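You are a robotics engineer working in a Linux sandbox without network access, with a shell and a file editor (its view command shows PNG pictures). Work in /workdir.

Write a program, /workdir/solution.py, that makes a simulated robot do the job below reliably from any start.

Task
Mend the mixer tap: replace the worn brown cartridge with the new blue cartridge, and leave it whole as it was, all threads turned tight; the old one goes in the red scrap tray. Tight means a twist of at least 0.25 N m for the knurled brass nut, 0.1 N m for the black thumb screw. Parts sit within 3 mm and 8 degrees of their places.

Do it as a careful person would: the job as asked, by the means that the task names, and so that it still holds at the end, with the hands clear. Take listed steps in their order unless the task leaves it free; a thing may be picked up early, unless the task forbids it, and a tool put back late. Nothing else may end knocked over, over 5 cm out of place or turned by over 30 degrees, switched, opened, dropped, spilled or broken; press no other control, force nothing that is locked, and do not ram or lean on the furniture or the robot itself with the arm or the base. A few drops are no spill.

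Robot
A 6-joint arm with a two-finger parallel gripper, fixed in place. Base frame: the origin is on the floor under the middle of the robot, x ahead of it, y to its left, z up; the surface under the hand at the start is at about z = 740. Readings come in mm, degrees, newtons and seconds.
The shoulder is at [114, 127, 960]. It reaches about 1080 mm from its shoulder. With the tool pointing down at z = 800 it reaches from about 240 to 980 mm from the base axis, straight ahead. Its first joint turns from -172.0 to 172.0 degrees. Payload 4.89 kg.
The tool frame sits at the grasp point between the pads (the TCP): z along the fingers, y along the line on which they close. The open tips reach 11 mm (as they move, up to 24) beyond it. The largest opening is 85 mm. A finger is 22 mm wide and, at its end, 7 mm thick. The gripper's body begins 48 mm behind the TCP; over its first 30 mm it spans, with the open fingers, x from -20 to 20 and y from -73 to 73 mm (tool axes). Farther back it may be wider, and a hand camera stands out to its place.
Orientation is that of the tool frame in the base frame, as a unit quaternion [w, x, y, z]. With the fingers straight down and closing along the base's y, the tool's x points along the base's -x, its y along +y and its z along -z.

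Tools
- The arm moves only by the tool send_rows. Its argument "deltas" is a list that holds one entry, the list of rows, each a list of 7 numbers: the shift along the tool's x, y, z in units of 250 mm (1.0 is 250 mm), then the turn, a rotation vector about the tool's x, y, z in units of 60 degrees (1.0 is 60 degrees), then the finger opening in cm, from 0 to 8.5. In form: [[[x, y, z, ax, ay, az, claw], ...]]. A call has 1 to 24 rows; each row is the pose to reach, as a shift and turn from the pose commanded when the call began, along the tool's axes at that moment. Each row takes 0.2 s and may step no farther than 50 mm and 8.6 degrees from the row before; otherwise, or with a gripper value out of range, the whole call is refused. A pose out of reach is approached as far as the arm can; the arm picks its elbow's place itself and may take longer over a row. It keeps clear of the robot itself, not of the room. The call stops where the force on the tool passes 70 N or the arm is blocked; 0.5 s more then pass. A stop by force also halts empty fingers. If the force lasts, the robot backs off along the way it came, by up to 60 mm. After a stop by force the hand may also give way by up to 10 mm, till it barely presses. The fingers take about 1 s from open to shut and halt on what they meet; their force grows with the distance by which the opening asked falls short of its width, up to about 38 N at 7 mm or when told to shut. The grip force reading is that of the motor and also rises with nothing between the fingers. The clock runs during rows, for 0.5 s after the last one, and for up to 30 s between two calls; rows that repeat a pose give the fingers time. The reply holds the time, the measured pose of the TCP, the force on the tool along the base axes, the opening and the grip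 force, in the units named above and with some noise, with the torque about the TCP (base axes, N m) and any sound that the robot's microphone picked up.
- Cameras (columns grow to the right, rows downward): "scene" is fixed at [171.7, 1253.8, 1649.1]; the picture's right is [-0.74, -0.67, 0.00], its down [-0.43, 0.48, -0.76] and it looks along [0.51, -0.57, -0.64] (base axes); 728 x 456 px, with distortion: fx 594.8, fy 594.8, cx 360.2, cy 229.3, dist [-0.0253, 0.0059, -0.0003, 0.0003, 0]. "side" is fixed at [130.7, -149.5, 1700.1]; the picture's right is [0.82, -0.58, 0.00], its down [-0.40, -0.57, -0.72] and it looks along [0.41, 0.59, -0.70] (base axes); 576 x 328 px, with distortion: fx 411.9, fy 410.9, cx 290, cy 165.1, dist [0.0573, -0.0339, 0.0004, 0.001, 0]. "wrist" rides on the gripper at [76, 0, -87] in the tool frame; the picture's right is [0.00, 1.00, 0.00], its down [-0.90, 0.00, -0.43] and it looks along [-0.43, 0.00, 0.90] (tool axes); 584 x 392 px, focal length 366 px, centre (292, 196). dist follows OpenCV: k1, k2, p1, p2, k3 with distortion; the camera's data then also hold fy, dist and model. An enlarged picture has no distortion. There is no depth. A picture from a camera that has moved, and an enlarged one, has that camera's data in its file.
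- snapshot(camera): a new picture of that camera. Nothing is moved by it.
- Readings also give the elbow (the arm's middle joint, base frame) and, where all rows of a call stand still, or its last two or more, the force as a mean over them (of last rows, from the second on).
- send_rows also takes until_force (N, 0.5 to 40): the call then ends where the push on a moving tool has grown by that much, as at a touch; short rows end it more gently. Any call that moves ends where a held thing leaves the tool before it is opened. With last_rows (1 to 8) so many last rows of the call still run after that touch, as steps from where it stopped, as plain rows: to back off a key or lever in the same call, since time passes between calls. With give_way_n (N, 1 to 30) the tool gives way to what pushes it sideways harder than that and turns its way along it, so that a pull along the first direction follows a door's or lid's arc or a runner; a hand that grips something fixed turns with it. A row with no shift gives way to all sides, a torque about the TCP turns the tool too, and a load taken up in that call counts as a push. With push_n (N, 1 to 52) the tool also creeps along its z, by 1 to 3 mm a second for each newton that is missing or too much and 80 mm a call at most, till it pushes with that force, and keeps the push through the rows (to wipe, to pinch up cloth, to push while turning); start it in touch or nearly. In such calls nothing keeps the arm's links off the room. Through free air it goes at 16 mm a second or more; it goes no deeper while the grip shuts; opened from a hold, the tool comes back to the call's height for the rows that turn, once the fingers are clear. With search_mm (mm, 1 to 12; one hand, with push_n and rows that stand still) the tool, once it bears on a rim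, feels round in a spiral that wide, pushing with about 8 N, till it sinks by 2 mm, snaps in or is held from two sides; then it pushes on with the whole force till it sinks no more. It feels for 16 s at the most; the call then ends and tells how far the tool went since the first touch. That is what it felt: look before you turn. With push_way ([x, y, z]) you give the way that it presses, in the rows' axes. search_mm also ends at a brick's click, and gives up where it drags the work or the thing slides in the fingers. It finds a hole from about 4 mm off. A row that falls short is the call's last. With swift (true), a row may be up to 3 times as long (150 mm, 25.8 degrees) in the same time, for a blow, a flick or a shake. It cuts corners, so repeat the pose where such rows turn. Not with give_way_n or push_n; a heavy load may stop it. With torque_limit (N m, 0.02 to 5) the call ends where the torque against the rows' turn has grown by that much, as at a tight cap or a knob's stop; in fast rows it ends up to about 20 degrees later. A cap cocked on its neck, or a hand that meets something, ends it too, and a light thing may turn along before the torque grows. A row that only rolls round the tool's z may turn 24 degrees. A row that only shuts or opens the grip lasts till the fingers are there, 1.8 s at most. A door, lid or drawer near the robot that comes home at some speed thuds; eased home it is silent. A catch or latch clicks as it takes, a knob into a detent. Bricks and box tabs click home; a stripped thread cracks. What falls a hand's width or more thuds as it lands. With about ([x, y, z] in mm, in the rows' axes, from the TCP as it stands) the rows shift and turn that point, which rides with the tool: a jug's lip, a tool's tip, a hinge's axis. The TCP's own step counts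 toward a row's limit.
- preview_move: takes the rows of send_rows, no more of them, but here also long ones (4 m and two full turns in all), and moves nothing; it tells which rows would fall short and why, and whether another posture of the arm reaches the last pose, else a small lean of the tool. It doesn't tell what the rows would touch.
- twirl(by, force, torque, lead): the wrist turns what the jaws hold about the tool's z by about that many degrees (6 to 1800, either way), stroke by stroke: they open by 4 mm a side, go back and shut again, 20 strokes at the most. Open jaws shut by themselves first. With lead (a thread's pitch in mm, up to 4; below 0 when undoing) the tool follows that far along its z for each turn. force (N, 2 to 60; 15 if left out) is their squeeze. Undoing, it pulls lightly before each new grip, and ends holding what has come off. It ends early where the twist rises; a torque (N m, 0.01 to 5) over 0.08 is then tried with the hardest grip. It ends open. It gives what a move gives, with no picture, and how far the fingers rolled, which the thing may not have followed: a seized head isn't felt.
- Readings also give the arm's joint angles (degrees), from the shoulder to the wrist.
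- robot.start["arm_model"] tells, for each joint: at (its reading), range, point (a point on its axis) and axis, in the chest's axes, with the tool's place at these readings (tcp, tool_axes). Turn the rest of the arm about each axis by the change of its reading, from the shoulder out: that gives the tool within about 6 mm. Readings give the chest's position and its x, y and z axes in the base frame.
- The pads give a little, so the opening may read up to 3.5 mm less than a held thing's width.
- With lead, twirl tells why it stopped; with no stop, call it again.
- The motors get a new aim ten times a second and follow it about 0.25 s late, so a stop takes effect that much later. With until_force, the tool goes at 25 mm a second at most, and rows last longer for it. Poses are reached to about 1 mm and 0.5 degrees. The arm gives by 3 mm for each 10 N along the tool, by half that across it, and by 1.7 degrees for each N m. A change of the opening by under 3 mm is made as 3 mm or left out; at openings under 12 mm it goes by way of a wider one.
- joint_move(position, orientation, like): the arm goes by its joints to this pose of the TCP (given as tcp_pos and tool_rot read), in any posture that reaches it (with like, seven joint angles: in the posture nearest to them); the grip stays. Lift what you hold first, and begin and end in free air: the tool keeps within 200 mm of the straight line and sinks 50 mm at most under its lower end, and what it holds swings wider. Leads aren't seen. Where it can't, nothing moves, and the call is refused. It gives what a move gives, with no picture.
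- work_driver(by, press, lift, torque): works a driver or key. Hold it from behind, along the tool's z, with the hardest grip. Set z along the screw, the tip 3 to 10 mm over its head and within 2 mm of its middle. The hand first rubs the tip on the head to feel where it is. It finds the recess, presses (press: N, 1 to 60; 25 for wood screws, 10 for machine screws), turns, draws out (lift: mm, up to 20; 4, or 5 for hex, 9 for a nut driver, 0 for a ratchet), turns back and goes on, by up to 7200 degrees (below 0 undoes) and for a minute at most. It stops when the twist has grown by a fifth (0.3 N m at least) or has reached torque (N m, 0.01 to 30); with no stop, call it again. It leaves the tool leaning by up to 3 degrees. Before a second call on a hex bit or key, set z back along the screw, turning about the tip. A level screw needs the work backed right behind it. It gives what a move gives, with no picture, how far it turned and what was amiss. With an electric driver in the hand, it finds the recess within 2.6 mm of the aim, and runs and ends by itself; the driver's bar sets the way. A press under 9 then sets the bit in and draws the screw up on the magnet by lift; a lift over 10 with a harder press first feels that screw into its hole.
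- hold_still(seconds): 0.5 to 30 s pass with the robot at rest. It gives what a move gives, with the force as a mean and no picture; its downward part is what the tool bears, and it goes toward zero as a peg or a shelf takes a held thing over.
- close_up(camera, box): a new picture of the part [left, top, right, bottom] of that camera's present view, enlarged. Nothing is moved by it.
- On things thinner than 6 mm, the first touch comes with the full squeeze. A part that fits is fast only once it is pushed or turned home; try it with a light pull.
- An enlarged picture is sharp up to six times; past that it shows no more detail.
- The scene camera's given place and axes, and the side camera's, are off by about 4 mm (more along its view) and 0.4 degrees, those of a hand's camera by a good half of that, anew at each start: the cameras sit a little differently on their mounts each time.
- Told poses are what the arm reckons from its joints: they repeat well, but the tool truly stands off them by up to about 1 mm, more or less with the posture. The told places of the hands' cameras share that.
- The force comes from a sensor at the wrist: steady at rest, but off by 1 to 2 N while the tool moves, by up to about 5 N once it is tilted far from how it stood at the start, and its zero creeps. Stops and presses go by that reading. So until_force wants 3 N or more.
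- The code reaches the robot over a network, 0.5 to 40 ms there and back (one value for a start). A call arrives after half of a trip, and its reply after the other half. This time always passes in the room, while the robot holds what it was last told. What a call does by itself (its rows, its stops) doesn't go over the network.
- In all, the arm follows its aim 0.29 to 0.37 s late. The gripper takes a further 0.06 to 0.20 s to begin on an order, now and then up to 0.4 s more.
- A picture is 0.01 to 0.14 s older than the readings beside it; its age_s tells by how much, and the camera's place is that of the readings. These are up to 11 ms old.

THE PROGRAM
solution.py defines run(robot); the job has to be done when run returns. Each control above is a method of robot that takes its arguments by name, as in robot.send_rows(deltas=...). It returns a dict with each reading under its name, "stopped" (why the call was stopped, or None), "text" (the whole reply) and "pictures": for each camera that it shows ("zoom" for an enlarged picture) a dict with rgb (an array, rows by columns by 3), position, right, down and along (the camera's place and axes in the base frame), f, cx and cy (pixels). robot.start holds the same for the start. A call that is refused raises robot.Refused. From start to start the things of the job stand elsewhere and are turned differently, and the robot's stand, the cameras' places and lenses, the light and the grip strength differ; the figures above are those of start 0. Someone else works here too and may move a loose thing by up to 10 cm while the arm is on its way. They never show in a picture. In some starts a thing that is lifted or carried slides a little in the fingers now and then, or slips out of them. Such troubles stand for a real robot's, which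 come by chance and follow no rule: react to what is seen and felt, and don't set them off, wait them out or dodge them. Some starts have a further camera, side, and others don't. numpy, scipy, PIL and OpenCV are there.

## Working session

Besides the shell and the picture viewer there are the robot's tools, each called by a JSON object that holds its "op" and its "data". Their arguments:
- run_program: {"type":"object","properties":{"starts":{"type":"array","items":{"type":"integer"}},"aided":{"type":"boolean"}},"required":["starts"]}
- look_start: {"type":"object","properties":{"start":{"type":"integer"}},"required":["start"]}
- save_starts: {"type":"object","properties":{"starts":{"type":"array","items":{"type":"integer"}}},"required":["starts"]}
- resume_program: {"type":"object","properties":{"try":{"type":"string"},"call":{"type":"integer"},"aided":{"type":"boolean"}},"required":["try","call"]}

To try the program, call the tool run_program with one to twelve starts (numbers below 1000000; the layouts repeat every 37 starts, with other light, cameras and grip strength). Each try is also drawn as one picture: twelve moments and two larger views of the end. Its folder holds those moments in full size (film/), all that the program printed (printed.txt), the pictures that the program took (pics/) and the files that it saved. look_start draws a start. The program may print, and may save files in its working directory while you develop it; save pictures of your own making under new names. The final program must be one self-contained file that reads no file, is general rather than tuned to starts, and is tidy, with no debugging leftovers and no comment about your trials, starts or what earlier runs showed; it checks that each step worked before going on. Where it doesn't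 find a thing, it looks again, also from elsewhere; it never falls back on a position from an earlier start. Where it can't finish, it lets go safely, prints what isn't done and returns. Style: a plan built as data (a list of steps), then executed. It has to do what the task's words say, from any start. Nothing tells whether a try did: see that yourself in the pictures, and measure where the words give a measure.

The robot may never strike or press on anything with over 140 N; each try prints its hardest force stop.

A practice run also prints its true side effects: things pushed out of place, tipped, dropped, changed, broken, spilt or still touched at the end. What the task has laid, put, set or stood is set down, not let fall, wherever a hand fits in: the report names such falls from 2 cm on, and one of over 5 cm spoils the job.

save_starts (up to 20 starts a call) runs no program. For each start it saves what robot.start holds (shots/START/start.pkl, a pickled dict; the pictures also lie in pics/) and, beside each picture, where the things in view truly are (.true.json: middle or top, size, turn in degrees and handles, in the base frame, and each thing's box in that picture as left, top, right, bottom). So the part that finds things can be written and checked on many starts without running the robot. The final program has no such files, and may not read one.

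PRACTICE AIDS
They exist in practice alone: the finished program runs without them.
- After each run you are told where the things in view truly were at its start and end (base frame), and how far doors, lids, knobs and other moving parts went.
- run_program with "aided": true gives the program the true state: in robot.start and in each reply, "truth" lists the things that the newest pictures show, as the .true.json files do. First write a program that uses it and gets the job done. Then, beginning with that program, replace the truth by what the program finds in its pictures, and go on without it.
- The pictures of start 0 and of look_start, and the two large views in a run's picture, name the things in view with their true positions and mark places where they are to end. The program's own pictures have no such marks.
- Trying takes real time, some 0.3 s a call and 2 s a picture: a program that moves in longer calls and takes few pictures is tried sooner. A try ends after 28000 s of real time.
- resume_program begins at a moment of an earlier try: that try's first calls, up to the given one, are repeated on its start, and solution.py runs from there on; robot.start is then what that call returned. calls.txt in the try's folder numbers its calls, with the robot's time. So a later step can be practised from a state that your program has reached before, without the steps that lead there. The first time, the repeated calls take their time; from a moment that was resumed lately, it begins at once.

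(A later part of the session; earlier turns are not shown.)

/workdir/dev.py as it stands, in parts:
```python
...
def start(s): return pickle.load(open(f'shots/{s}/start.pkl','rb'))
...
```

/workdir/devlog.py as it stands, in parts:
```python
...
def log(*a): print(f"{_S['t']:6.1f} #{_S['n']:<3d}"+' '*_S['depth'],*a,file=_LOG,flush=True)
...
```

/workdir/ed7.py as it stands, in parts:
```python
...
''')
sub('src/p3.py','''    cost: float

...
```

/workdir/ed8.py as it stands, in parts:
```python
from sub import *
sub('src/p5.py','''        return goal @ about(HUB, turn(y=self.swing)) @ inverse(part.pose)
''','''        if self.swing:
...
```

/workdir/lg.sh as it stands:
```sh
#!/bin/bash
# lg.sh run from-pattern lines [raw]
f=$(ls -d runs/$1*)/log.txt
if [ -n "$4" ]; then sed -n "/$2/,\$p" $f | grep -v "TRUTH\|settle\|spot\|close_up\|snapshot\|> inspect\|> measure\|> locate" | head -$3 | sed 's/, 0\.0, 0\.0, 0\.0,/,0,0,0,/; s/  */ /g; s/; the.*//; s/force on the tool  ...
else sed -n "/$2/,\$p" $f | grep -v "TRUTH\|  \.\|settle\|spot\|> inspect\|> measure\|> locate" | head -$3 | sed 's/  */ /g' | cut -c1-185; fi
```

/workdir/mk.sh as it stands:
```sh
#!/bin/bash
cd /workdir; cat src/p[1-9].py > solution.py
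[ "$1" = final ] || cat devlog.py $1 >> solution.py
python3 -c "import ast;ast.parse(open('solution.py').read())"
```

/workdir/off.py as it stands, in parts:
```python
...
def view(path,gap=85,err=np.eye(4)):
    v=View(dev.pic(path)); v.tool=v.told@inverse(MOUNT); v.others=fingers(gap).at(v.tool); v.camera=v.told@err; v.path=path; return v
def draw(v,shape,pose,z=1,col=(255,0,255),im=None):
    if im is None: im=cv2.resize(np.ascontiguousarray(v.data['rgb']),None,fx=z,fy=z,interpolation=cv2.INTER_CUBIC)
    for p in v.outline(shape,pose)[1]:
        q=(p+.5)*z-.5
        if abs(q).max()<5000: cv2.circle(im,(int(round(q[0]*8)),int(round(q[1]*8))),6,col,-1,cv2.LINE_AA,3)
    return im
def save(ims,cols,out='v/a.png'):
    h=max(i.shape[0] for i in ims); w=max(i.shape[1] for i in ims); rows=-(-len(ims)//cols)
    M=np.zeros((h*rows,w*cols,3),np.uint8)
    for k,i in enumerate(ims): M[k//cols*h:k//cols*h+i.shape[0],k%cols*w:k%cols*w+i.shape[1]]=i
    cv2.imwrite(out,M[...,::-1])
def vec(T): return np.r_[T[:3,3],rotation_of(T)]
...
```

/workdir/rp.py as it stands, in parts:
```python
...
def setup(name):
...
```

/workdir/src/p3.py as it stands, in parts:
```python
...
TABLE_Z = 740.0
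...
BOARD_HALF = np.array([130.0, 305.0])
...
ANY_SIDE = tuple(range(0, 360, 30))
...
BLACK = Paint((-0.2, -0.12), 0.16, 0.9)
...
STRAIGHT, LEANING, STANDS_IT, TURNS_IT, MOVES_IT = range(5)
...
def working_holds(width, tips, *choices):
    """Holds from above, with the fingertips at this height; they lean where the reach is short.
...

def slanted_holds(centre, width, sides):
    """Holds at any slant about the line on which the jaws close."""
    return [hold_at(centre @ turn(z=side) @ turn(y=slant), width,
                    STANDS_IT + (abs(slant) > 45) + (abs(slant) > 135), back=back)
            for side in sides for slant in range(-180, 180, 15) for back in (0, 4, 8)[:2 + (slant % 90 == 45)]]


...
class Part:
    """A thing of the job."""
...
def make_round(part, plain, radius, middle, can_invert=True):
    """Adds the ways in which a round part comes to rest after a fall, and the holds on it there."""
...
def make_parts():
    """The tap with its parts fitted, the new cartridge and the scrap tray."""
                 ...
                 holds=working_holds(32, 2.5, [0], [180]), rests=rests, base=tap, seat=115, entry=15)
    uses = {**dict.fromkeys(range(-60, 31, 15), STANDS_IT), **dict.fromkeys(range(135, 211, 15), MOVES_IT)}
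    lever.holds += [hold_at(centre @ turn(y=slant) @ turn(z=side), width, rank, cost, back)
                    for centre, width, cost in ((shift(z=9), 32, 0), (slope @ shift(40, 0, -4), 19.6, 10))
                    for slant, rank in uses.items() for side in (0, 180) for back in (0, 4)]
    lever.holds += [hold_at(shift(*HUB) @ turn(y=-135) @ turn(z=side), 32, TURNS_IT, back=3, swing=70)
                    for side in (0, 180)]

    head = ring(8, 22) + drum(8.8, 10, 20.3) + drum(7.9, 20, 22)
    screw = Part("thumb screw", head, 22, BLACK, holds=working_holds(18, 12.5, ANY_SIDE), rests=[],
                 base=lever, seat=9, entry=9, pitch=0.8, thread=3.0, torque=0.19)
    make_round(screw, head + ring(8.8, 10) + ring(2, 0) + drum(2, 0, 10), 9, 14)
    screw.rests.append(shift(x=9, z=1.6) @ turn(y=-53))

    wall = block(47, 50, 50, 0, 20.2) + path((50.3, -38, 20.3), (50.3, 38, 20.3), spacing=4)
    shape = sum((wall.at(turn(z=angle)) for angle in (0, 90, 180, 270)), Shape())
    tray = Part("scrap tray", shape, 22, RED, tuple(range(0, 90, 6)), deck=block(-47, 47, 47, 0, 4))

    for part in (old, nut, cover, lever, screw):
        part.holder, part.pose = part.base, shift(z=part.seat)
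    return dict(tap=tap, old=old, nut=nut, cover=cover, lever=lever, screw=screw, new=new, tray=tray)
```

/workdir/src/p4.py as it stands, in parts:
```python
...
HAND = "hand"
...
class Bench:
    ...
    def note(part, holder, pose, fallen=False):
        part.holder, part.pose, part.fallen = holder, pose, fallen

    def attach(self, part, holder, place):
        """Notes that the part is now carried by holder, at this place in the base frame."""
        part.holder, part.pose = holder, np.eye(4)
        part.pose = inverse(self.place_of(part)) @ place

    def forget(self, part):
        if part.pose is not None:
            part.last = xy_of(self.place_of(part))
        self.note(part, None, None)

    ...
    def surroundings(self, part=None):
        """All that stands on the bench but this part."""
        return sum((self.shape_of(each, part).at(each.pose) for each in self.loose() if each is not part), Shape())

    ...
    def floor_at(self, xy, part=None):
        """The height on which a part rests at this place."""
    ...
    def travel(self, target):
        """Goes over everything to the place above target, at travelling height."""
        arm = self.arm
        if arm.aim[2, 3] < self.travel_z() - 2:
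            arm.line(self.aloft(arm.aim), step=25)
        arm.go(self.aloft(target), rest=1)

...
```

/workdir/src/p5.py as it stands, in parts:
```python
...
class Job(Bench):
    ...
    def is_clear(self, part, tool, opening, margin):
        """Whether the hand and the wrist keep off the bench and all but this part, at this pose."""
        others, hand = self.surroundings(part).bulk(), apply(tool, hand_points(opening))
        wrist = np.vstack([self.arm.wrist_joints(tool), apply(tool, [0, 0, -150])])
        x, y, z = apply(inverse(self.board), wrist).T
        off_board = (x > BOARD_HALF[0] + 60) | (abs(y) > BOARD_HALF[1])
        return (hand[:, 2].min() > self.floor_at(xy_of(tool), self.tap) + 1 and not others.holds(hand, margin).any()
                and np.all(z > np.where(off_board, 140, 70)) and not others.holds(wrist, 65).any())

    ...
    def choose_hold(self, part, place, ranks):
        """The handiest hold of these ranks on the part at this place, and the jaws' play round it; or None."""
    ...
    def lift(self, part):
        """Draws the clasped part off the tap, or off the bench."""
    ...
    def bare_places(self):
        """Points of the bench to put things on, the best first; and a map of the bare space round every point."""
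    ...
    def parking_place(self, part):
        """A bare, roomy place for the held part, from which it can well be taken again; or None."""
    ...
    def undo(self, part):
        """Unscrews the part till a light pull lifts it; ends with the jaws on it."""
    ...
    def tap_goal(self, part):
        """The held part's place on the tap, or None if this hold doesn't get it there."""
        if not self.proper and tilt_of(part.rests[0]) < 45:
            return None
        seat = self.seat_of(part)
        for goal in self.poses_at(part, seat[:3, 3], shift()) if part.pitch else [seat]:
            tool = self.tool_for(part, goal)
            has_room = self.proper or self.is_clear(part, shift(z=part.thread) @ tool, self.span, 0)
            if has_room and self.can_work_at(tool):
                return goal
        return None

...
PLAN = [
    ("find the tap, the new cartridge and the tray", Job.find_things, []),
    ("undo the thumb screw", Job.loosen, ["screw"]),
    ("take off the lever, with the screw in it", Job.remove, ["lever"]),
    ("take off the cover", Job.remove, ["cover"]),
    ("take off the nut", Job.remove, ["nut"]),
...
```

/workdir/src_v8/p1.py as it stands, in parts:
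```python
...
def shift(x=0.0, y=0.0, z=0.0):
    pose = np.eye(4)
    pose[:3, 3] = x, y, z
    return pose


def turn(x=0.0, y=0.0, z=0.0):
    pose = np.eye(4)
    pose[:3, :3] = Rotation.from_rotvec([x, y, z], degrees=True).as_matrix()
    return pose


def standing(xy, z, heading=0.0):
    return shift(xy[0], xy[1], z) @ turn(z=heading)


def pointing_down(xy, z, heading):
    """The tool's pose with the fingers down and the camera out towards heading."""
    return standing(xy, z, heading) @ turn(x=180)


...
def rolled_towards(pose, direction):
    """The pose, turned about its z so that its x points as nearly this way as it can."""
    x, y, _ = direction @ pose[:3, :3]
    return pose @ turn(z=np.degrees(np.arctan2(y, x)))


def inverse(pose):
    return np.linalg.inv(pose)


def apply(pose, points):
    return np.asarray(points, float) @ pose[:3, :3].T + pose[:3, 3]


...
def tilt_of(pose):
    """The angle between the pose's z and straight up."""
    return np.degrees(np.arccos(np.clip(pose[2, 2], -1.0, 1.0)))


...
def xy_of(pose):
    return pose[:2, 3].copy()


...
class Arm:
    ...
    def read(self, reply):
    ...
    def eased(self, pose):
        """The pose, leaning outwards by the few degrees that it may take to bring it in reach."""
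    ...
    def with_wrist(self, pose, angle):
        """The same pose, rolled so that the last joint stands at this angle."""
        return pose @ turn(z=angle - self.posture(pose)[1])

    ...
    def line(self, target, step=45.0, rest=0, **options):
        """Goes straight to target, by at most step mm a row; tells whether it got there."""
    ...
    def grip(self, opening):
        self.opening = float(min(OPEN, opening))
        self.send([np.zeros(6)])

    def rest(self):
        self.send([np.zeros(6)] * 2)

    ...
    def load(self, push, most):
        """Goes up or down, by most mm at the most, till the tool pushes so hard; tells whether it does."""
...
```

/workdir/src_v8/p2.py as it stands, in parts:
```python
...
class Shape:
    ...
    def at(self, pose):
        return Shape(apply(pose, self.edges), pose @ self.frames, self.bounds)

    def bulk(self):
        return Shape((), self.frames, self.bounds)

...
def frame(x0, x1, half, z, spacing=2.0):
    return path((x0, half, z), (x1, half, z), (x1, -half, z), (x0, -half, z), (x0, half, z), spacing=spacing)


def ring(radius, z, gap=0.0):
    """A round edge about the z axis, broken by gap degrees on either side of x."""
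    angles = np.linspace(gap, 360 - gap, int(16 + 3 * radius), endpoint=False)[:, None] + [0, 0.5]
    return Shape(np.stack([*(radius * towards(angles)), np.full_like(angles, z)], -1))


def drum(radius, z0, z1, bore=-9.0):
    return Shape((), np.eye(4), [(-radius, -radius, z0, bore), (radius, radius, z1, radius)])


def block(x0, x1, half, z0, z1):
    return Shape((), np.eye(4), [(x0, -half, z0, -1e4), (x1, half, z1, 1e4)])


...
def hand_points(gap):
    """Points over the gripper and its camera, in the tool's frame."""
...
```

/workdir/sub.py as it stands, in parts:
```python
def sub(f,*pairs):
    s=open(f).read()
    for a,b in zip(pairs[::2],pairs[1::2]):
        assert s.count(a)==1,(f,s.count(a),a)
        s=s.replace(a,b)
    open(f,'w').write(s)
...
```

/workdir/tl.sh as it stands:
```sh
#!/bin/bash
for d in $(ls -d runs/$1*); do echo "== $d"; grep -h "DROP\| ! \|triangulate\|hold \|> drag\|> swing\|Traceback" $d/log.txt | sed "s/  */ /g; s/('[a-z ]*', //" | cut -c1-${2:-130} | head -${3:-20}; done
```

```bash
cd /workdir && python3 - <<'E'
from sub import *
sub('src/p3.py','''def slanted_holds(''','''def drop_low_holds(part, goal):
    """Drops the holds that would stand the part up at goal only with the hand in the ground."""
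    part.holds = [hold for hold in part.holds if hold.rank != STANDS_IT
                  or apply(goal @ hold.pose, hand_points(hold.width))[:, 2].min() > 2.5]


def slanted_holds(''',
'''    head = ring(8, 22) + drum(8.8, 10, 20.3) + drum(7.9, 20, 22)
    screw = Part("thumb screw", head, 22, BLACK, holds=working_holds(18, 12.5, ANY_SIDE), rests=[],
                 base=lever, seat=9, entry=9, pitch=0.8, thread=3.0, torque=0.19)
    make_round(screw, head + ring(8.8, 10) + ring(2, 0) + drum(2, 0, 10), 9, 14)
    screw.rests.append(shift(x=9, z=1.6) @ turn(y=-53))
''','''    head = ring(8, 22) + drum(8.8, 10, 20.3) + drum(7.9, 20, 22)
    screw = Part("thumb screw", head, 22, BLACK, holds=working_holds(18, 12.5, ANY_SIDE),
                 rests=[shift(x=9, z=1.6) @ turn(y=-53)],
                 base=lever, seat=9, entry=9, pitch=0.8, thread=3.0, torque=0.19)
    make_round(screw, head + ring(8.8, 10) + ring(2, 0) + drum(2, 0, 10), 9, 15)
    screw.holds = [hold for hold in screw.holds if hold.rank < MOVES_IT]
    drop_low_holds(screw, shift(z=-4))
    for part in (old, new, nut, cover, lever):
        drop_low_holds(part, part.rests[0])
''')
sub('src/p5.py','''        others, hand = self.surroundings(part).bulk(), apply(tool, hand_points(opening))
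''','''        board = block(-BOARD_HALF[0], *BOARD_HALF, -20, -margin).at(self.board)
        others, hand = self.surroundings(part).bulk() + board, apply(tool, hand_points(opening))
''','''hand[:, 2].min() > self.floor_at(xy_of(tool), self.tap) + 1 and''','''hand[:, 2].min() > TABLE_Z + 1 and''',
'shift(z=part.thread) @ tool, self.span, 0)','shift(z=part.thread + 2) @ tool, self.span, 0)')
sub('src/p5.py','-20, -margin)','-20, 1 - margin)')
E
cat > t15.py <<'E'
exec(open('rp.py').read())
import sys
t=time.time(); make_parts(); print('make',time.time()-t)
j,L,P=setup('031_start72'); rng=np.random.default_rng(0)
s,lever=j.parts['screw'],j.parts['lever']
def chain(part,place,holder=None,noise=1.0):
    res=[]
    for step in range(5):
        fallen=tilt_of(place)>30
        j.note(part,None,place,fallen); j.tried=[]
        if holder: j.attach(part,holder,place); holder=None
        c=j.choose_hold(part,place,range(2 if fallen else 0,5))
        if c is None: res.append('drag'); break
        h=c[0]; j.span,j.proper,j.swing=h.width,h.rank<=1,h.swing; tool=place@h.pose
        part.holder=HAND; part.pose=shift(*rng.normal(0,noise,3)*[1,0,1])@inverse(tool)@(rolled_towards(place,-tool[:3,2]) if part.is_round and fallen else place); part.fallen=not j.proper
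        res.append(f'{h.rank}/{h.cost:.0f}/{180-tilt_of(tool):.0f}')
        if j.tap_goal(part) is not None: res.append('OK'); break
        g,_=j.parking_place(part)
        if g is None: res.append('NOROOM'); break
        place=g; res.append(f'->{tilt_of(g):.0f}')
    return ' '.join(res)
for ri in (0,1,2):
    for n in range(6):
        p=apply(j.board,[rng.uniform(-200,200),rng.uniform(-280,280),0]); j.note(s,None,None); p[2]=j.floor_at(p[:2])
        print('screw',ri,p.round(),chain(s,standing(p,p[2],rng.uniform(0,360))@s.rests[ri]),flush=True)
j.note(s,None,None)
for n in range(4):
    print('lever on tap',chain(lever,j.tap.pose@shift(3,0,126.4)@turn(y=52.5),j.tap),flush=True)
for ri in (1,2,3):
    for n in range(5):
        j.note(lever,None,None); pts,_=j.bare_places(); p=pts[rng.integers(len(pts))]
        print('lever',ri,p.round(),chain(lever,standing(p,p[2],rng.uniform(0,360))@lever.rests[ri]),flush=True)
E
time python3 t15.py
```

```text
make 0.6693484783172607
screw 0 [812. 308. 749.] 2/144/23 OK
screw 0 [740. 556. 749.] 2/148/8 OK
screw 0 [929. 200. 740.] 2/148/8 OK
screw 0 [661. 360. 749.] 2/144/23 OK
screw 0 [789. 368. 749.] drag
screw 0 [891. 567. 740.] 3/214/22 ->53 2/148/8 OK
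screw 1 [672. 631. 749.] 2/148/45 OK
screw 1 [787. 341. 749.] 2/148/45 OK
screw 1 [523. 563. 740.] 3/210/0 ->90 2/148/45 OK
screw 1 [879. 302. 749.] 2/148/45 OK
screw 1 [786. 319. 749.] 3/234/15 ->90 2/148/45 OK
screw 1 [645. 662. 749.] 3/210/0 ->90 2/148/45 OK
screw 2 [724. 436. 764.] 3/218/45 ->90 3/210/0 ->90 2/148/45 OK
screw 2 [807. 717. 740.] drag
screw 2 [530. 645. 740.] drag
screw 2 [856. 440. 749.] drag
screw 2 [790. 680. 749.] drag
screw 2 [751. 393. 764.] 3/218/45 NOROOM
lever on tap 2/140/23 ->16 0/0/16 OK
lever on tap 2/140/23 ->16 0/0/16 OK
lever on tap 2/140/23 ->16 0/0/16 OK
lever on tap 2/140/23 ->16 0/0/16 OK
lever 1 [709. 627. 749.] drag
lever 1 [704. 332. 749.] drag
lever 1 [650. 489. 749.] drag
lever 1 [852. 291. 749.] drag
lever 1 [669. 540. 749.] drag
lever 2 [573. 362. 740.] drag
lever 2 [680. 558. 749.] drag
lever 2 [527. 552. 740.] drag
lever 2 [700. 347. 749.] drag
lever 2 [684. 667. 749.] drag
lever 3 [673. 587. 749.] 4/280/6 ->175 3/213/51 ->16 0/0/16 OK
lever 3 [830. 255. 749.] 4/280/5 ->175 3/213/51 ->16 0/0/16 OK
lever 3 [866. 171. 749.] 4/280/6 ->175 3/213/51 ->16 0/0/16 OK
lever 3 [782. 583. 749.] 4/280/5 ->175 3/213/51 ->16 0/0/16 OK
lever 3 [838. 288. 749.] 4/280/5 ->175 3/213/51 ->16 0/0/16 OK
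real	0m51.987s
user	0m51.854s
sys	0m0.237s
```

```bash
cd /workdir; for d in runs/029_start10[0-3] runs/030* runs/031*; do echo $d $(stat -c %y $d/log.txt $d/film.png | cut -c12-19 | tr '\n' ' ') $(ls $d/pics/*.png | wc -l) $(wc -l < $d/calls.txt) $(stat -c %y $d/pics/* | cut -c12-19 | sort | sed -n '1p;$p' | tr '\n' ' '); done; nproc
```

```text
runs/029_start100 07:40:18 00:00:00 92 414 00:00:00 00:00:00
runs/029_start101 07:45:08 00:00:00 111 501 00:00:00 00:00:00
runs/029_start102 07:39:25 00:00:00 92 413 00:00:00 00:00:00
runs/029_start103 07:39:05 00:00:00 92 401 00:00:00 00:00:00
runs/030_start65 08:17:08 00:00:00 103 455 00:00:00 00:00:00
runs/030_start66 08:44:47 00:00:00 195 834 00:00:00 00:00:00
runs/030_start67 08:29:41 00:00:00 159 653 00:00:00 00:00:00
runs/030_start68 08:15:18 00:00:00 97 429 00:00:00 00:00:00
runs/030_start69 08:20:37 00:00:00 108 477 00:00:00 00:00:00
runs/030_start70 08:18:38 00:00:00 114 476 00:00:00 00:00:00
runs/031_start71 09:02:37 00:00:00 29 119 00:00:00 00:00:00
runs/031_start72 10:02:45 00:00:00 295 1228 00:00:00 00:00:00
runs/031_start73 09:08:28 00:00:00 73 239 00:00:00 00:00:00
runs/031_start74 09:07:46 00:00:00 60 225 00:00:00 00:00:00
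runs/031_start75 09:03:04 00:00:00 29 120 00:00:00 00:00:00
runs/031_start76 09:56:18 00:00:00 63 239 00:00:00 00:00:00
2
```

```bash
cd /workdir && cat > inject2.py <<'E'


# ======== development: lets the thumb screw fall from a small height
def _toss(job,part):
    rng=np.random.default_rng(int(abs(sum(job.robot.start['tcp_pos']))*10)+1)
    job.undo(part); job.lift(part); pts,_=job.bare_places(); p=pts[rng.integers(len(pts))]
    tool=job.arm.with_wrist(pointing_down(p,p[2]+rng.uniform(45,70),0),0)@turn(y=rng.uniform(15,35))
    job.travel(tool); job.arm.line(job.arm.eased(tool),step=30); job.arm.grip(40); job.arm.rest(); job.forget(part); log('DROP screw'); job.travel(tool)
PLAN[:]=[PLAN[0],('toss',_toss,['screw']),PLAN[10],PLAN[12]]
E
./mk.sh inject2.py; python3 undef.py
```

```text
undefined set()
attrs set()
unused {'__add__', 'run'} set()
long []
```

{"op": "run_program", "data": {"starts": [77,78,79,80,81,82], "aided": true}}

```text
start 77: the program ran to its end; ended at 622 s after 428 calls; force stops 0; side effects: none; picture: runs/032_start77/film.png
truly, at the start (base frame, mm): mixer tap middle [802.0, 370.0, 794.0], turned -76.0 degrees; blue cartridge middle [768.0, 228.0, 778.0], turned -57.0 degrees; tap lever middle [796.0, 369.0, 879.0], turned -76.0 degrees; chrome cover middle [832.0, 378.0, 845.0], turned -76.0 degrees; black thumb screw middle [832.0, 378.0, 884.0], turned -76.0 degrees; scrap top [736.0, 144.0, 753.0], turned -92.0 degrees; green work board middle [787.0, 388.0, 754.0], turned -92.0 degrees; red scrap tray middle [736.0, 144.0, 760.0], turned -92.0 degrees
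truly, at the end (base frame, mm): mixer tap middle [802.0, 370.0, 794.0], turned -76.0 degrees; blue cartridge middle [767.0, 228.0, 778.0], turned -57.0 degrees; tap lever middle [795.0, 369.0, 879.0], turned -76.0 degrees; chrome cover middle [831.0, 378.0, 845.0], turned -76.0 degrees; black thumb screw middle [831.0, 378.0, 884.0], turned 65.0 degrees; scrap top [735.0, 144.0, 753.0], turned -92.0 degrees; green work board middle [787.0, 388.0, 754.0], turned -92.0 degrees; red scrap tray middle [735.0, 144.0, 760.0], turned -92.0 degrees
Could not toss: the arm doesn't reach so far.
Could not turn the thumb screw tight: the arm was stopped in row 5: the held thing left the tool; the commanded pose is now the measured one.
The tap is mended.

start 78: the program ran to its end; ended at 258 s after 166 calls; force stops 0; side effects: none; picture: runs/032_start78/film.png
truly, at the start (base frame, mm): mixer tap middle [754.0, 477.0, 794.0], turned -42.0 degrees; blue cartridge middle [721.0, 342.0, 778.0], turned 177.0 degrees; tap lever middle [750.0, 473.0, 879.0], turned -42.0 degrees; chrome cover middle [774.0, 500.0, 845.0], turned -42.0 degrees; black thumb screw middle [774.0, 500.0, 884.0], turned -42.0 degrees; scrap top [704.0, 215.0, 753.0], turned 110.0 degrees
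truly, at the end (base frame, mm): mixer tap middle [754.0, 478.0, 794.0], turned -42.0 degrees; blue cartridge middle [721.0, 342.0, 778.0], turned 177.0 degrees; tap lever middle [750.0, 473.0, 879.0], turned -42.0 degrees; chrome cover middle [774.0, 500.0, 845.0], turned -42.0 degrees; black thumb screw middle [774.0, 500.0, 884.0], turned -16.0 degrees; scrap top [704.0, 215.0, 753.0], turned 110.0 degrees; green work board middle [748.0, 439.0, 754.0], turned -91.0 degrees; red scrap tray middle [704.0, 215.0, 760.0], turned 110.0 degrees
The tap is mended.

start 79: the program ran to its end; ended at 261 s after 166 calls; force stops 0; side effects: none; picture: runs/032_start79/film.png
truly, at the start (base frame, mm): mixer tap middle [665.0, 491.0, 794.0], turned -113.0 degrees; blue cartridge middle [698.0, 309.0, 778.0], turned -176.0 degrees; tap lever middle [660.0, 494.0, 879.0], turned -113.0 degrees; chrome cover middle [693.0, 479.0, 845.0], turned -113.0 degrees; black thumb screw middle [693.0, 479.0, 884.0], turned -113.0 degrees; scrap top [671.0, 189.0, 753.0], turned -85.0 degrees
truly, at the end (base frame, mm): mixer tap middle [665.0, 491.0, 794.0], turned -113.0 degrees; blue cartridge middle [698.0, 309.0, 778.0], turned -176.0 degrees; tap lever middle [659.0, 494.0, 876.0], turned -113.0 degrees; chrome cover middle [693.0, 479.0, 845.0], turned -113.0 degrees; black thumb screw middle [566.0, 344.0, 749.0], turned -43.0 degrees; scrap top [671.0, 189.0, 753.0], turned -85.0 degrees; green work board middle [716.0, 414.0, 754.0], turned -87.0 degrees; red scrap tray middle [671.0, 189.0, 760.0], turned -85.0 degrees
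Could not turn the thumb screw tight: the fingers met something at the thumb screw.
Could not turn the thumb screw tight: the fingers met something at the thumb screw.
Could not turn the thumb screw tight: the fingers met something at the thumb screw.
Could not turn the thumb screw tight: the fingers met something at the thumb screw.
Could not turn the thumb screw tight: the fingers met something at the thumb screw.
Could not turn the thumb screw tight: the fingers met something at the thumb screw.
Could not turn the thumb screw tight: the fingers met something at the thumb screw.
Could not turn the thumb screw tight: the fingers met something at the thumb screw.
Not done: turn the thumb screw tight; take the hand clear.

start 80: the program ran to its end; ended at 261 s after 172 calls; force stops 0; side effects: none; picture: runs/032_start80/film.png
truly, at the start (base frame, mm): mixer tap middle [673.0, 449.0, 794.0], turned -84.0 degrees; blue cartridge middle [656.0, 346.0, 778.0], turned -30.0 degrees; tap lever middle [666.0, 448.0, 879.0], turned -84.0 degrees; chrome cover middle [703.0, 452.0, 845.0], turned -84.0 degrees; black thumb screw middle [703.0, 452.0, 884.0], turned -84.0 degrees; scrap top [624.0, 197.0, 753.0], turned -86.0 degrees
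truly, at the end (base frame, mm): mixer tap middle [672.0, 448.0, 794.0], turned -84.0 degrees; blue cartridge middle [656.0, 345.0, 778.0], turned -30.0 degrees; tap lever middle [666.0, 447.0, 879.0], turned -84.0 degrees; chrome cover middle [703.0, 451.0, 845.0], turned -84.0 degrees; black thumb screw middle [703.0, 451.0, 884.0], turned -49.0 degrees; scrap top [624.0, 197.0, 753.0], turned -86.0 degrees; green work board middle [651.0, 445.0, 754.0], turned -86.0 degrees; red scrap tray middle [624.0, 197.0, 760.0], turned -86.0 degrees
The tap is mended.

start 81: the program ran to its end; ended at 240 s after 160 calls; force stops 0; side effects: none; picture: runs/032_start81/film.png
truly, at the start (base frame, mm): mixer tap middle [769.0, 401.0, 794.0], turned -110.0 degrees; blue cartridge middle [841.0, 232.0, 778.0], turned -154.0 degrees; tap lever middle [764.0, 403.0, 879.0], turned -110.0 degrees; chrome cover middle [798.0, 391.0, 845.0], turned -110.0 degrees; black thumb screw middle [798.0, 391.0, 884.0], turned -110.0 degrees; scrap top [718.0, 67.0, 753.0], turned -90.0 degrees; red scrap tray middle [718.0, 67.0, 760.0], turned -90.0 degrees
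truly, at the end (base frame, mm): mixer tap middle [769.0, 401.0, 794.0], turned -110.0 degrees; blue cartridge middle [841.0, 232.0, 778.0], turned -154.0 degrees; tap lever middle [763.0, 403.0, 879.0], turned -110.0 degrees; chrome cover middle [798.0, 391.0, 845.0], turned -110.0 degrees; black thumb screw middle [798.0, 391.0, 884.0], turned -10.0 degrees; scrap top [718.0, 67.0, 753.0], turned -90.0 degrees; green work board middle [762.0, 313.0, 754.0], turned -90.0 degrees; red scrap tray middle [718.0, 67.0, 760.0], turned -90.0 degrees
The tap is mended.

start 82: the program ran to its end; ended at 700 s after 424 calls; force stops 0; side effects: mx screw on the floor; picture: runs/032_start82/film.png
truly, at the start (base frame, mm): mixer tap middle [744.0, 366.0, 794.0], turned -87.0 degrees; blue cartridge middle [695.0, 265.0, 778.0], turned -85.0 degrees; tap lever middle [738.0, 366.0, 879.0], turned -87.0 degrees; chrome cover middle [774.0, 367.0, 845.0], turned -87.0 degrees; black thumb screw middle [774.0, 367.0, 884.0], turned -87.0 degrees; scrap top [734.0, 178.0, 753.0], turned -156.0 degrees; red scrap tray middle [734.0, 178.0, 760.0], turned -156.0 degrees
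truly, at the end (base frame, mm): mixer tap middle [744.0, 366.0, 794.0], turned -87.0 degrees; blue cartridge middle [695.0, 265.0, 778.0], turned -85.0 degrees; tap lever middle [737.0, 366.0, 876.0], turned -87.0 degrees; chrome cover middle [774.0, 367.0, 845.0], turned -87.0 degrees; black thumb screw middle [381.0, 475.0, 9.0], turned -4.0 degrees; worn brown cartridge middle [773.0, 367.0, 850.0], turned -87.0 degrees; scrap top [734.0, 178.0, 753.0], turned -156.0 degrees; green work board middle [729.0, 404.0, 754.0], turned -85.0 degrees; red scrap tray middle [734.0, 178.0, 760.0], turned -156.0 degrees
Could not turn the thumb screw tight: the thumb screw is no longer as it was seen.
Could not turn the thumb screw tight: the thumb screw is no longer as it was seen.
Could not turn the thumb screw tight: the thumb screw is no longer as it was seen.
Could not turn the thumb screw tight: the thumb screw is no longer as it was seen.
Could not turn the thumb screw tight: the thumb screw is nowhere to be seen.
Not done: turn the thumb screw tight; take the hand clear.
```

```bash
cd /workdir; ./lg.sh 032_start79 "DROP" 400 raw | grep -A16 "hold thumb" | head -42; grep "TRUTH black" runs/032_start79/log.txt | tail -5; echo; ./tl.sh 032_start82 150 40;  ./tl.sh 032_start77 150 30
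```

```text
 112.2 #75 hold thumb screw (3, 22, 12, 15, 234)
 112.2 #75 > surround thumb screw
 114.3 #76 .2 [0.0,0,0,0, 0.0, 35.9, 34.0] p[568.0, 344.8, 929.9] j35.8 F[-0.3, -0.2, -0.2] T0.0 g34.3
 116.0 #77 .5 [-13.5, -10.2, 0.0, -5.1, 14.4, 27.6, 34.0] p[578.1, 331.8, 930.8] j56.1 F[-1.0, 0.4, 0.3] T-0.02 g34.3
 117.4 #78 .4 [-30.5, -2.9, 113.9, -0.0, -0.0, 0.0, 34.0] p[578.0, 331.4, 812.5] j56.0 F[-0.7, 0.2, 0.8] T-0.01 g34.3
 117.4 #79 < measure True s0.86 thumb screw at [558.81 336.03 747.83] h-132.5 lean88.6 FALLEN | err[ 0.24 0.14 -0.89] 0.5 tilt90
 120.5 #80 .12 [0.1, 0.5, 45.5, 0.0, -0.0, -0.0, 34.0] {'until_force': 4.0} p[571.1, 339.7, 774.0] j57.0 F[-0.9, -0.3, 1.5] T-0.01 g34.3 stopped in row 12: the F
 122.0 #81 .4 [-0.2, -0.1, -39.5, -0.0, -0.0, -0.0, 34.0] p[578.4, 331.0, 811.7] j56.0 F[-1.1, 0.2, 0.1] T-0.04 g34.3
 122.0 #81 ! surround the fingers met something at the thumb screw [('black thumb screw', [566.0, 344.0, 749.0], -43.0, 90, 81)]
 122.0 #81 > recover
 123.0 #82 .2 [0.0,0,0,0, 0.0, 0.0, 34.0] p[578.4, 331.0, 811.4] j56.0 F[-1.02, 0.2, 0.12] T-0.03 g34.3
 128.5 #83 .24 [30.5, 2.9, -113.9, -0.0, 0.0, 0.0, 34.0] {'until_force': 22} p[578.2, 331.8, 930.2] j56.1 F[-0.7, 0.2, -0.1] T-0.02 g34.3
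 128.5 #83 > offer thumb screw
 128.5 #83 > take thumb screw
 129.5 #84 .2 [0.0,0,0,0, 0.0, -36.1, 34.0] p[578.0, 331.9, 930.3] j19.9 F[-0.7, 0.2, 0.4] T-0.02 g34.3
 131.1 #85 .5 [11.5, 12.3, 4.5, 12.5, -8.6, -27.5, 34.0] p[567.5, 345.5, 929.9] j-0.1 F[-0.3, -0.3, 0.0] T0.0 g34.3
 131.1 #87 < measure True s0.76 thumb screw at [559.16 336.34 747.83] h-132.0 lean88.6 FALLEN | err[ 0.52 0.51 -0.89] 1.0 tilt90
 131.1 #87 hold thumb screw (3, 22, 12, 15, 234)
 131.1 #87 > surround thumb screw
 133.2 #88 .5 [0.0,0,0,0, 0.0, -104.2, 34.0] p[567.6, 345.4, 929.8] j-104.3 F[-0.3, -0.5, 0.1] T0.0 g34.3
 134.6 #89 .4 [17.5, -0.5, -0.0, -0.2, -15.1, -12.2, 34.0] p[578.5, 332.1, 930.0] j-124.1 F[-0.9, 0.2, 0.6] T-0.02 g34.3
 136.1 #90 .4 [30.5, 2.9, 113.9, -0.0, 0.0, 0.0, 34.0] p[578.2, 331.2, 811.3] j-124.2 F[-0.8, 0.2, 0.8] T-0.02 g34.3
 136.1 #91 < measure True s0.88 thumb screw at [558.44 336.58 747.83] h-132.9 lean88.6 FALLEN | err[-0.07 0.63 -0.89] 0.1 tilt90
 139.3 #92 .12 [-0.6, -0.5, 44.4,0,0,0, 34.0] {'until_force': 4.0} p[571.5, 340.0, 773.9] j-123.2 F[-0.3, 0.7, 1.6] T0.0 g34.3 stopped in row 12: the F
 140.7 #93 .4 [0.2, 0.6, -39.6,0,0,0, 34.0] p[578.4, 332.1, 811.7] j-124.1 F[-0.6, 0.3, -0.2] T-0.03 g34.3
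 140.7 #93 ! surround the fingers met something at the thumb screw [('black thumb screw', [566.0, 344.0, 749.0], -43.0, 90, 93)]
 140.7 #93 > recover
 141.7 #94 .2 [0.0,0,0,0, 0.0, 0.0, 34.0] p[578.4, 332.1, 811.5] j-124.1 F[-0.83, 0.24, -0.22] T-0.04 g34.3
 147.2 #95 .24 [-30.5, -2.9, -113.9, 0.0, -0.0, 0.0, 34.0] {'until_force': 22} p[577.6, 332.0, 929.7] j-124.0 F[-0.7, -0.2, 0.1] T-0.04 g34.3
 147.2 #95 > offer thumb screw
 147.2 #95 > take thumb screw
 148.8 #96 .5 [0.0,0,0,0, 0.0, 104.0, 34.0] p[578.0, 331.8, 929.6] j-20.1 F[-1.0, 0.2, 0.0] T-0.02 g34.3
 150.2 #97 .4 [1.0, 16.8, 4.5, 14.6, -3.8, 12.4, 34.0] p[567.8, 345.6, 930.1] j0.0 F[-0.3, -0.3, -0.1] T-0.01 g34.3
 150.2 #99 < measure True s0.81 thumb screw at [559.01 336.45 747.83] h-132.5 lean88.6 FALLEN | err[ 0.43 0.56 -0.89] 0.5 tilt90
 150.2 #99 hold thumb screw (3, 18, 7, 1, 214)
 150.2 #99 > surround thumb screw
 152.5 #100 .5 [-0.7, 0.4, 0.0, -0.3, -1.4, -25.9, 25.0] p[568.0, 346.1, 929.8] j-26.1 F[-0.8, -0.4, 0.1] T-0.01 g25.2
 153.9 #101 .4 [2.9, -0.0, 115.4, -0.0, -0.0, -0.0, 25.0] p[568.2, 346.2, 814.1] j-26.2 F[-0.9, -0.4, 0.3] T0.01 g25.2
 153.9 #102 < measure True s0.68 thumb screw at [559.27 336.29 747.83] h-132.9 lean88.6 FALLEN | err[ 0.76 0.35 -0.89] 0.1 tilt90
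 157.2 #103 .12 [0.1, 0.2, 44.5, -0.0, -0.0, -0.0, 25.0] {'until_force': 4.0} p[568.8, 346.7, 772.8] j-26.2 F[-0.6, 0.1, 1.4] T0.01 g25.2 stopped in row 12: the F
 158.8 #104 .5 [-0.2, 0.3, -41.8, -0.0, 0.0, -0.0, 25.0] p[567.2, 346.2, 815.1] j-26.2 F[-0.5, -0.2, -0.5] T0.0 g25.2
 158.8 #104 ! surround the fingers met something at the thumb screw [('black thumb screw', [566.0, 344.0, 749.0], -43.0, 90, 104)]
  79.1 #51     TRUTH black thumb screw [693.0, 480.0, 887.0] #50 -> [694.0, 479.0, 900.0] 96.0 0
  84.5 #55    TRUTH black thumb screw [693.0, 479.0, 903.0] #54 -> [536.0, 327.0, 905.0] -75.0 18
  86.2 #56    TRUTH black thumb screw [536.0, 327.0, 905.0] #55 -> [536.0, 327.0, 765.0] -75.0 18
  87.4 #57    TRUTH black thumb screw [536.0, 327.0, 765.0] #56 -> [566.0, 344.0, 749.0] -43.0 90

== runs/032_start82
 92.5 #58 DROP screw
 107.8 #71 triangulate 3 [552.05 717.9 751. ] False
 125.2 #81 triangulate 3 [754.79 236.77 758. ] False
 148.1 #101 triangulate 3 [773.96 367.07 896. ] False
 166.4 #112 triangulate 3 [553.34 718.09 751. ] [565.65 718.94 739.12] h10 tilt50
 175.4 #116 hold thumb screw (2, 18, 14, 5, 148)
 178.9 #119 ! surround the thumb screw is no longer as it was seen [[551.0, 717.0, 748.0], -113.0, 53, 119)]
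 187.1 #124 hold thumb screw (2, 18, 14, 5, 148)
 192.2 #128 ! surround the thumb screw is no longer as it was seen [[551.0, 717.0, 748.0], -113.0, 53, 128)]
 202.1 #134 hold thumb screw (2, 18, 14, 5, 148)
 205.7 #137 ! surround the thumb screw is no longer as it was seen [[551.0, 717.0, 748.0], -113.0, 53, 137)]
 213.9 #142 hold thumb screw (2, 18, 14, 5, 148)
 219.2 #146 ! surround the thumb screw is no longer as it was seen [[551.0, 717.0, 748.0], -113.0, 53, 146)]
 229.1 #152 hold thumb screw None
 229.1 #152 > drag thumb screw
 258.5 #169 triangulate 3 [581.16 712.69 746.26] [575.07 717.96 760.25] h-180 tilt180
 267.1 #173 hold thumb screw None
 267.1 #173 > drag thumb screw
 292.8 #188 triangulate 3 [558.17 701. 749.25] [564.53 709.29 760.65] h-179 tilt178
 301.4 #192 hold thumb screw None
 301.4 #192 > drag thumb screw
 327.3 #207 triangulate 3 [548.16 692.18 749.66] [562.63 708.56 760.47] h20 tilt178
 336.3 #211 hold thumb screw None
 336.3 #211 > drag thumb screw
 361.6 #226 triangulate 3 [546.18 691.85 749.47] [532.86 679.28 760.92] h-179 tilt179
 370.6 #230 hold thumb screw None
 370.6 #230 > drag thumb screw
 395.7 #245 triangulate 3 [516.11 662.38 749.92] [499.3 646.64 760.6 ] h-20 tilt178
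 404.4 #249 hold thumb screw None
 404.4 #249 > drag thumb screw
 429.4 #264 triangulate 3 [482.96 629.96 749.61] [466.38 614.46 761.02] h-160 tilt179
 438.7 #268 hold thumb screw None
 438.7 #268 > drag thumb screw
 464.1 #283 triangulate 3 [449.81 597.78 750.02] [433.08 581.88 760.3 ] h-40 tilt179
 473.1 #287 hold thumb screw None
 473.1 #287 > drag thumb screw
 498.4 #302 triangulate 3 [416.24 565.08 749.31] [400.1 549.29 760.63] h-40 tilt178
 506.4 #306 hold thumb screw None
 506.4 #306 > drag thumb screw
 531.6 #321 triangulate 3 [383.4 532.86 749.63] [367.51 517.14 760.9 ] h179 tilt177
== runs/032_start77
 105.3 #83 triangulate 3 [830.63 377.82 896. ] False
 123.1 #95 triangulate 3 [679.29 147.84 761.22] [676.28 163.34 748.23] h178 tilt76
 146.6 #115 triangulate 3 [768.13 88.7 758. ] False
 162.0 #125 triangulate 3 [705.96 89.42 760. ] False
 197.1 #151 DROP screw
 211.3 #164 triangulate 3 [861.33 151.77 757.22] [844.95 156.95 757.1 ] h162 tilt89
 219.7 #168 hold thumb screw (3, 18, 14, 1, 210)
 264.9 #194 hold thumb screw (2, 18, 14, 45, 148)
 308.4 #226 hold thumb screw (2, 18, 14, 23, 144)
 334.1 #242 ! set_down the arm was stopped in row 5: the held thing left the tool; the commanded pose is now the measured one [[671.0, 455.0, 757.0], 
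 355.9 #256 triangulate 3 [832.14 308.14 758. ] False
 370.7 #266 triangulate 3 [676.43 457.76 757.22] [671.59 456.45 768.86] h-0 tilt162
 379.4 #270 hold thumb screw None
 379.4 #270 > drag thumb screw
 404.7 #285 triangulate 3 [651.07 451.39 758.42] [660.54 446.61 750.65] h165 tilt100
 413.3 #289 hold thumb screw None
 413.3 #289 > drag thumb screw
 442.1 #306 triangulate 3 [670.93 437.52 748.77] [661.18 447.57 751.51] h168 tilt100
 450.4 #310 hold thumb screw (3, 18, 7, 25, 214)
 492.4 #338 hold thumb screw (2, 18, 14, 24, 148)
```

```bash
cd /workdir && python3 - <<'E'
exec(open('rp.py').read())
for f in sorted(glob.glob('shots/*/pics/*.true.json'))[:60]:
    d=json.load(open(f)); d=d if isinstance(d,list) else d.get('things',d)
    for t in d:
        if 'board' in t['name']: print(f,{k:v for k,v in t.items() if k not in('name','box')}); break
E
python3 - <<'E'
exec(open('/workdir/rp.py').read())
ims=[]
for name in ('032_start79','032_start82','032_start78','032_start81'):
    j,L,P=setup(name); print(vec(j.board)); v=view(P[min(k for k in P if 'wrist' in P[k])],err=j.error)
    if '79' in name: v2=view(P[79],err=j.error); ims.append(draw(v2,frame(-130,130,305,0,spacing=2),j.board))
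    ims.append(draw(v,frame(-130,130,305,0,spacing=10),j.board))
save(ims[:4],2)
E
```

```text
[712.09 419.46 749.     0.     0.     3.05]
[724.9  407.94 749.     0.     0.     5.28]
[744.94 443.69 749.     0.     0.    -1.23]
[758.23 308.82 749.     0.     0.     0.31]
```

View /workdir/v/a.png

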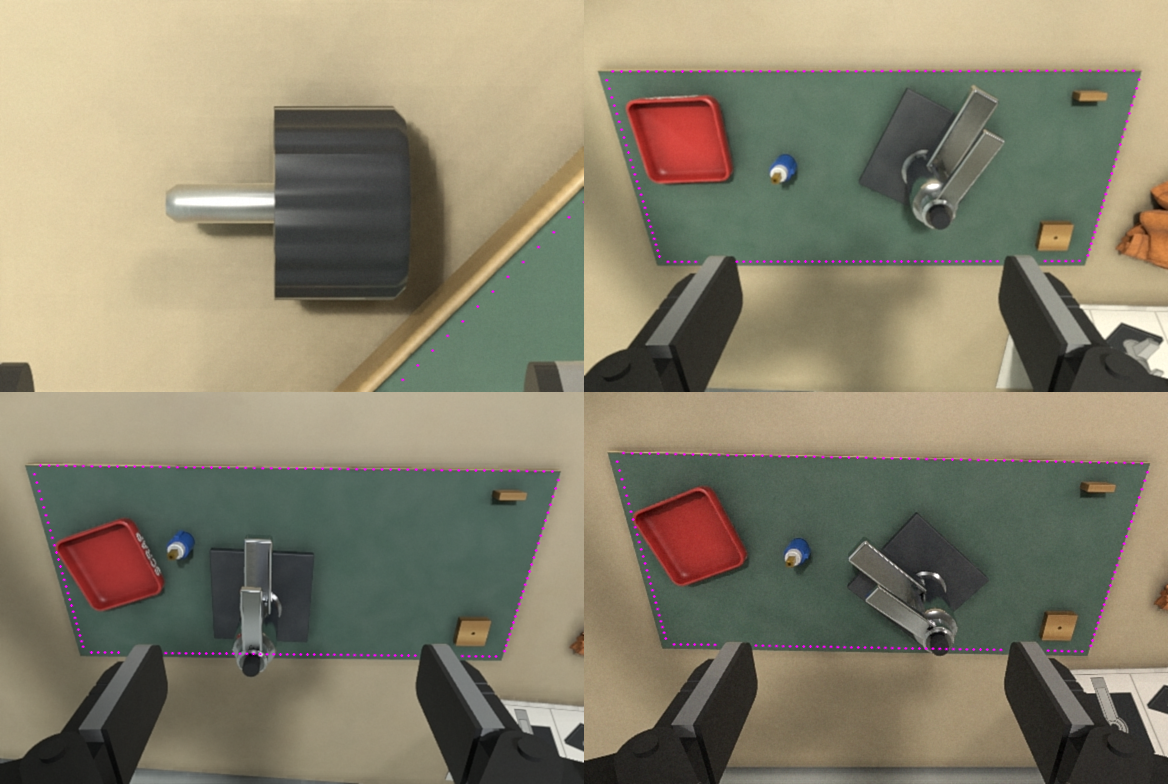

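```bash
cd /workdir && sed -n '/166.4 #112/,/192.2 #128/p' runs/032_start82/log.txt | grep -v "  \.\|> " | sed 's/  */ /g' | cut -c1-170; sed -n '/308.4 #226/,/334.1 #242/p' runs/032_start77/log.txt | grep -v "> \|close_up\|snapshot\|settle\|spot" | sed 's/  */ /g' | cut -c1-190 | tail -16;  python3 - <<'E'
exec(open('/workdir/rp.py').read())
j,L,P=setup('032_start82'); s=j.parts['screw']; ims=[]
pose=rolled_towards(standing((565.65,718.94),739.12,10)@turn(y=-50),[0,0,1])
for n in (116,119,124,128):
    v=view(P[n],err=j.error,gap=32); ims.append(draw(v,s.plain,pose))
save(ims,2)
E
```

```text
 166.4 #112 triangulate 3 [553.34 718.09 751. ] [565.65 718.94 739.12] h10 tilt50
 166.4 #112 < survey True s0.54 thumb screw at [565.65 718.94 739.12] h7.9 lean49.5 FALLEN | err[ 6.36 0.79 -1.74] -149.1 tilt53
 166.4 #112 < seek None s0.54 thumb screw at [565.65 718.94 739.12] h7.9 lean49.5 FALLEN | err[ 6.36 0.79 -1.74] -149.1 tilt53
 175.4 #116 settle thumb screw [565.99 720.98 739.12] h15 share 0.54
 175.4 #116 < measure True s0.54 thumb screw at [565.99 720.98 739.12] h15.2 lean49.5 FALLEN | err[ 6.91 1.79 -1.74] -141.8 tilt53
 175.4 #116 hold thumb screw (2, 18, 14, 5, 148)
 178.9 #119 settle thumb screw [568.38 720.06 739.12] h16 share 0.40
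 178.9 #119 < measure False s0.40 thumb screw at [565.99 720.98 739.12] h15.2 lean49.5 FALLEN | err[ 6.91 1.79 -1.74] -141.8 tilt53
 178.9 #119 ! surround the thumb screw is no longer as it was seen [('black thumb screw', [551.0, 717.0, 748.0], -113.0, 53, 119)]
 187.1 #124 settle thumb screw [565.87 721.52 739.12] h20 share 0.53
 187.1 #124 < measure True s0.53 thumb screw at [565.87 721.52 739.12] h19.6 lean49.5 FALLEN | err[ 6.98 1.72 -1.74] -137.4 tilt53
 187.1 #124 hold thumb screw (2, 18, 14, 5, 148)
 308.4 #226 < measure True s0.86 thumb screw at [733.93 489.4 750.6 ] h32.4 lean53.0 FALLEN | err[-0.49 -0.3 0.22] -65.6 tilt53
 308.4 #226 hold thumb screw (2, 18, 14, 23, 144)
 310.2 #227 .4 [27.7, -3.8, 0.0, -1.1, -23.0, -5.6, 32.0] p[701.5, 468.4, 930.2] j-6.4 F[-0.1, -0.6, 0.8] T0.03 g33.2
 311.6 #228 .4 [42.7, -0.0, 100.6, -0.0, -0.0, -0.0, 32.0] p[701.9, 468.8, 820.6] j-6.3 F[0.0, -0.3, 1.3] T0.02 g33.2
 311.6 #229 < measure True s0.87 thumb screw at [734.68 488.88 750.6 ] h29.5 lean53.0 FALLEN | err[ 0.03 -0.44 0.22] -68.5 tilt53
 314.7 #230 .12 [-0.2, 0.3, 44.9, -0.0, 0.0, 0.0, 32.0] {'until_force': 4.0} p[716.3, 478.3, 779.5] j-6.1 F[-0.3, -0.4, 0.9] T0.02 g33.2
 315.8 #231 .2 [0.0, 0.0, 0.0, 0.0, 0.0, 0.0, 32.0] p[716.2, 478.3, 779.7] j-6.1 F[-0.35, -0.42, 1.11] T0.0 g33.2
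 317.2 #232 .1 [0.0, 0.0, 0.0, 0.0, 0.0, 0.0, 0.0] p[716.2, 478.3, 779.8] j-6.1 F[-0.22, -0.51, 1.13] T0.02 g17.2
 318.4 #233 .3 [-3.1, -0.0, -7.4, 0.0, -0.0, 0.0, 0.0] {'until_force': 7} p[716.2, 478.2, 787.7] j-6.1 F[-0.2, -0.7, 0.7] T0.03 g17.2
 321.4 #234 .12 [0.0, 0.0, -45.0, -0.0, 0.0, 0.0, 0.0] {'until_force': 7} p[701.6, 469.1, 829.1] j-6.3 F[0.1, -0.5, 0.5] T0.02 g17.2
 326.8 #235 .24 [-36.5, -0.0, -85.9, 0.0, -0.0, 0.0, 0.0] {'until_force': 7} p[701.9, 468.7, 922.2] j-6.3 F[-0.2, -0.4, 0.6] T-0.01 g17.2
 327.8 #236 .2 [-3.0, 0.0, -7.2, -0.0, -0.0, 0.0, 0.0] {'until_force': 7} p[701.8, 468.7, 930.0] j-6.3 F[-0.3, -0.5, 0.5] T0.0 g17.2
 328.9 #237 .2 [0.0, -0.0, -0.0, 0.0, 0.0, 0.0, 0.0] p[701.8, 468.7, 930.0] j-6.3 F[-0.29, -0.39, 0.28] T0.0 g17.2
 328.9 #238 < inspect True s0.69 thumb screw at [716.14 477.69 906.42] h31.4 lean61.2 FALLEN rel[ -6.33 0.11 -28.32 58.63 -0.77 169.45] | err[-5.07 -2.37 4.72] -66.6 tilt53
 331.3 #239 .4 [-68.3, -3.4, 29.0, 1.1, 23.0, 5.6, 0.0] p[766.3, 505.7, 929.9] j-0.1 F[-0.5, -0.4, -0.4] T-0.01 g17.2
 332.6 #241 .3 [49.4, -0.3, 0.0, -0.6, -14.8, -4.1, 0.0] p[722.9, 483.7, 930.0] j-4.4 F[-0.2, -0.1, 0.5] T-0.01 g17.2
```

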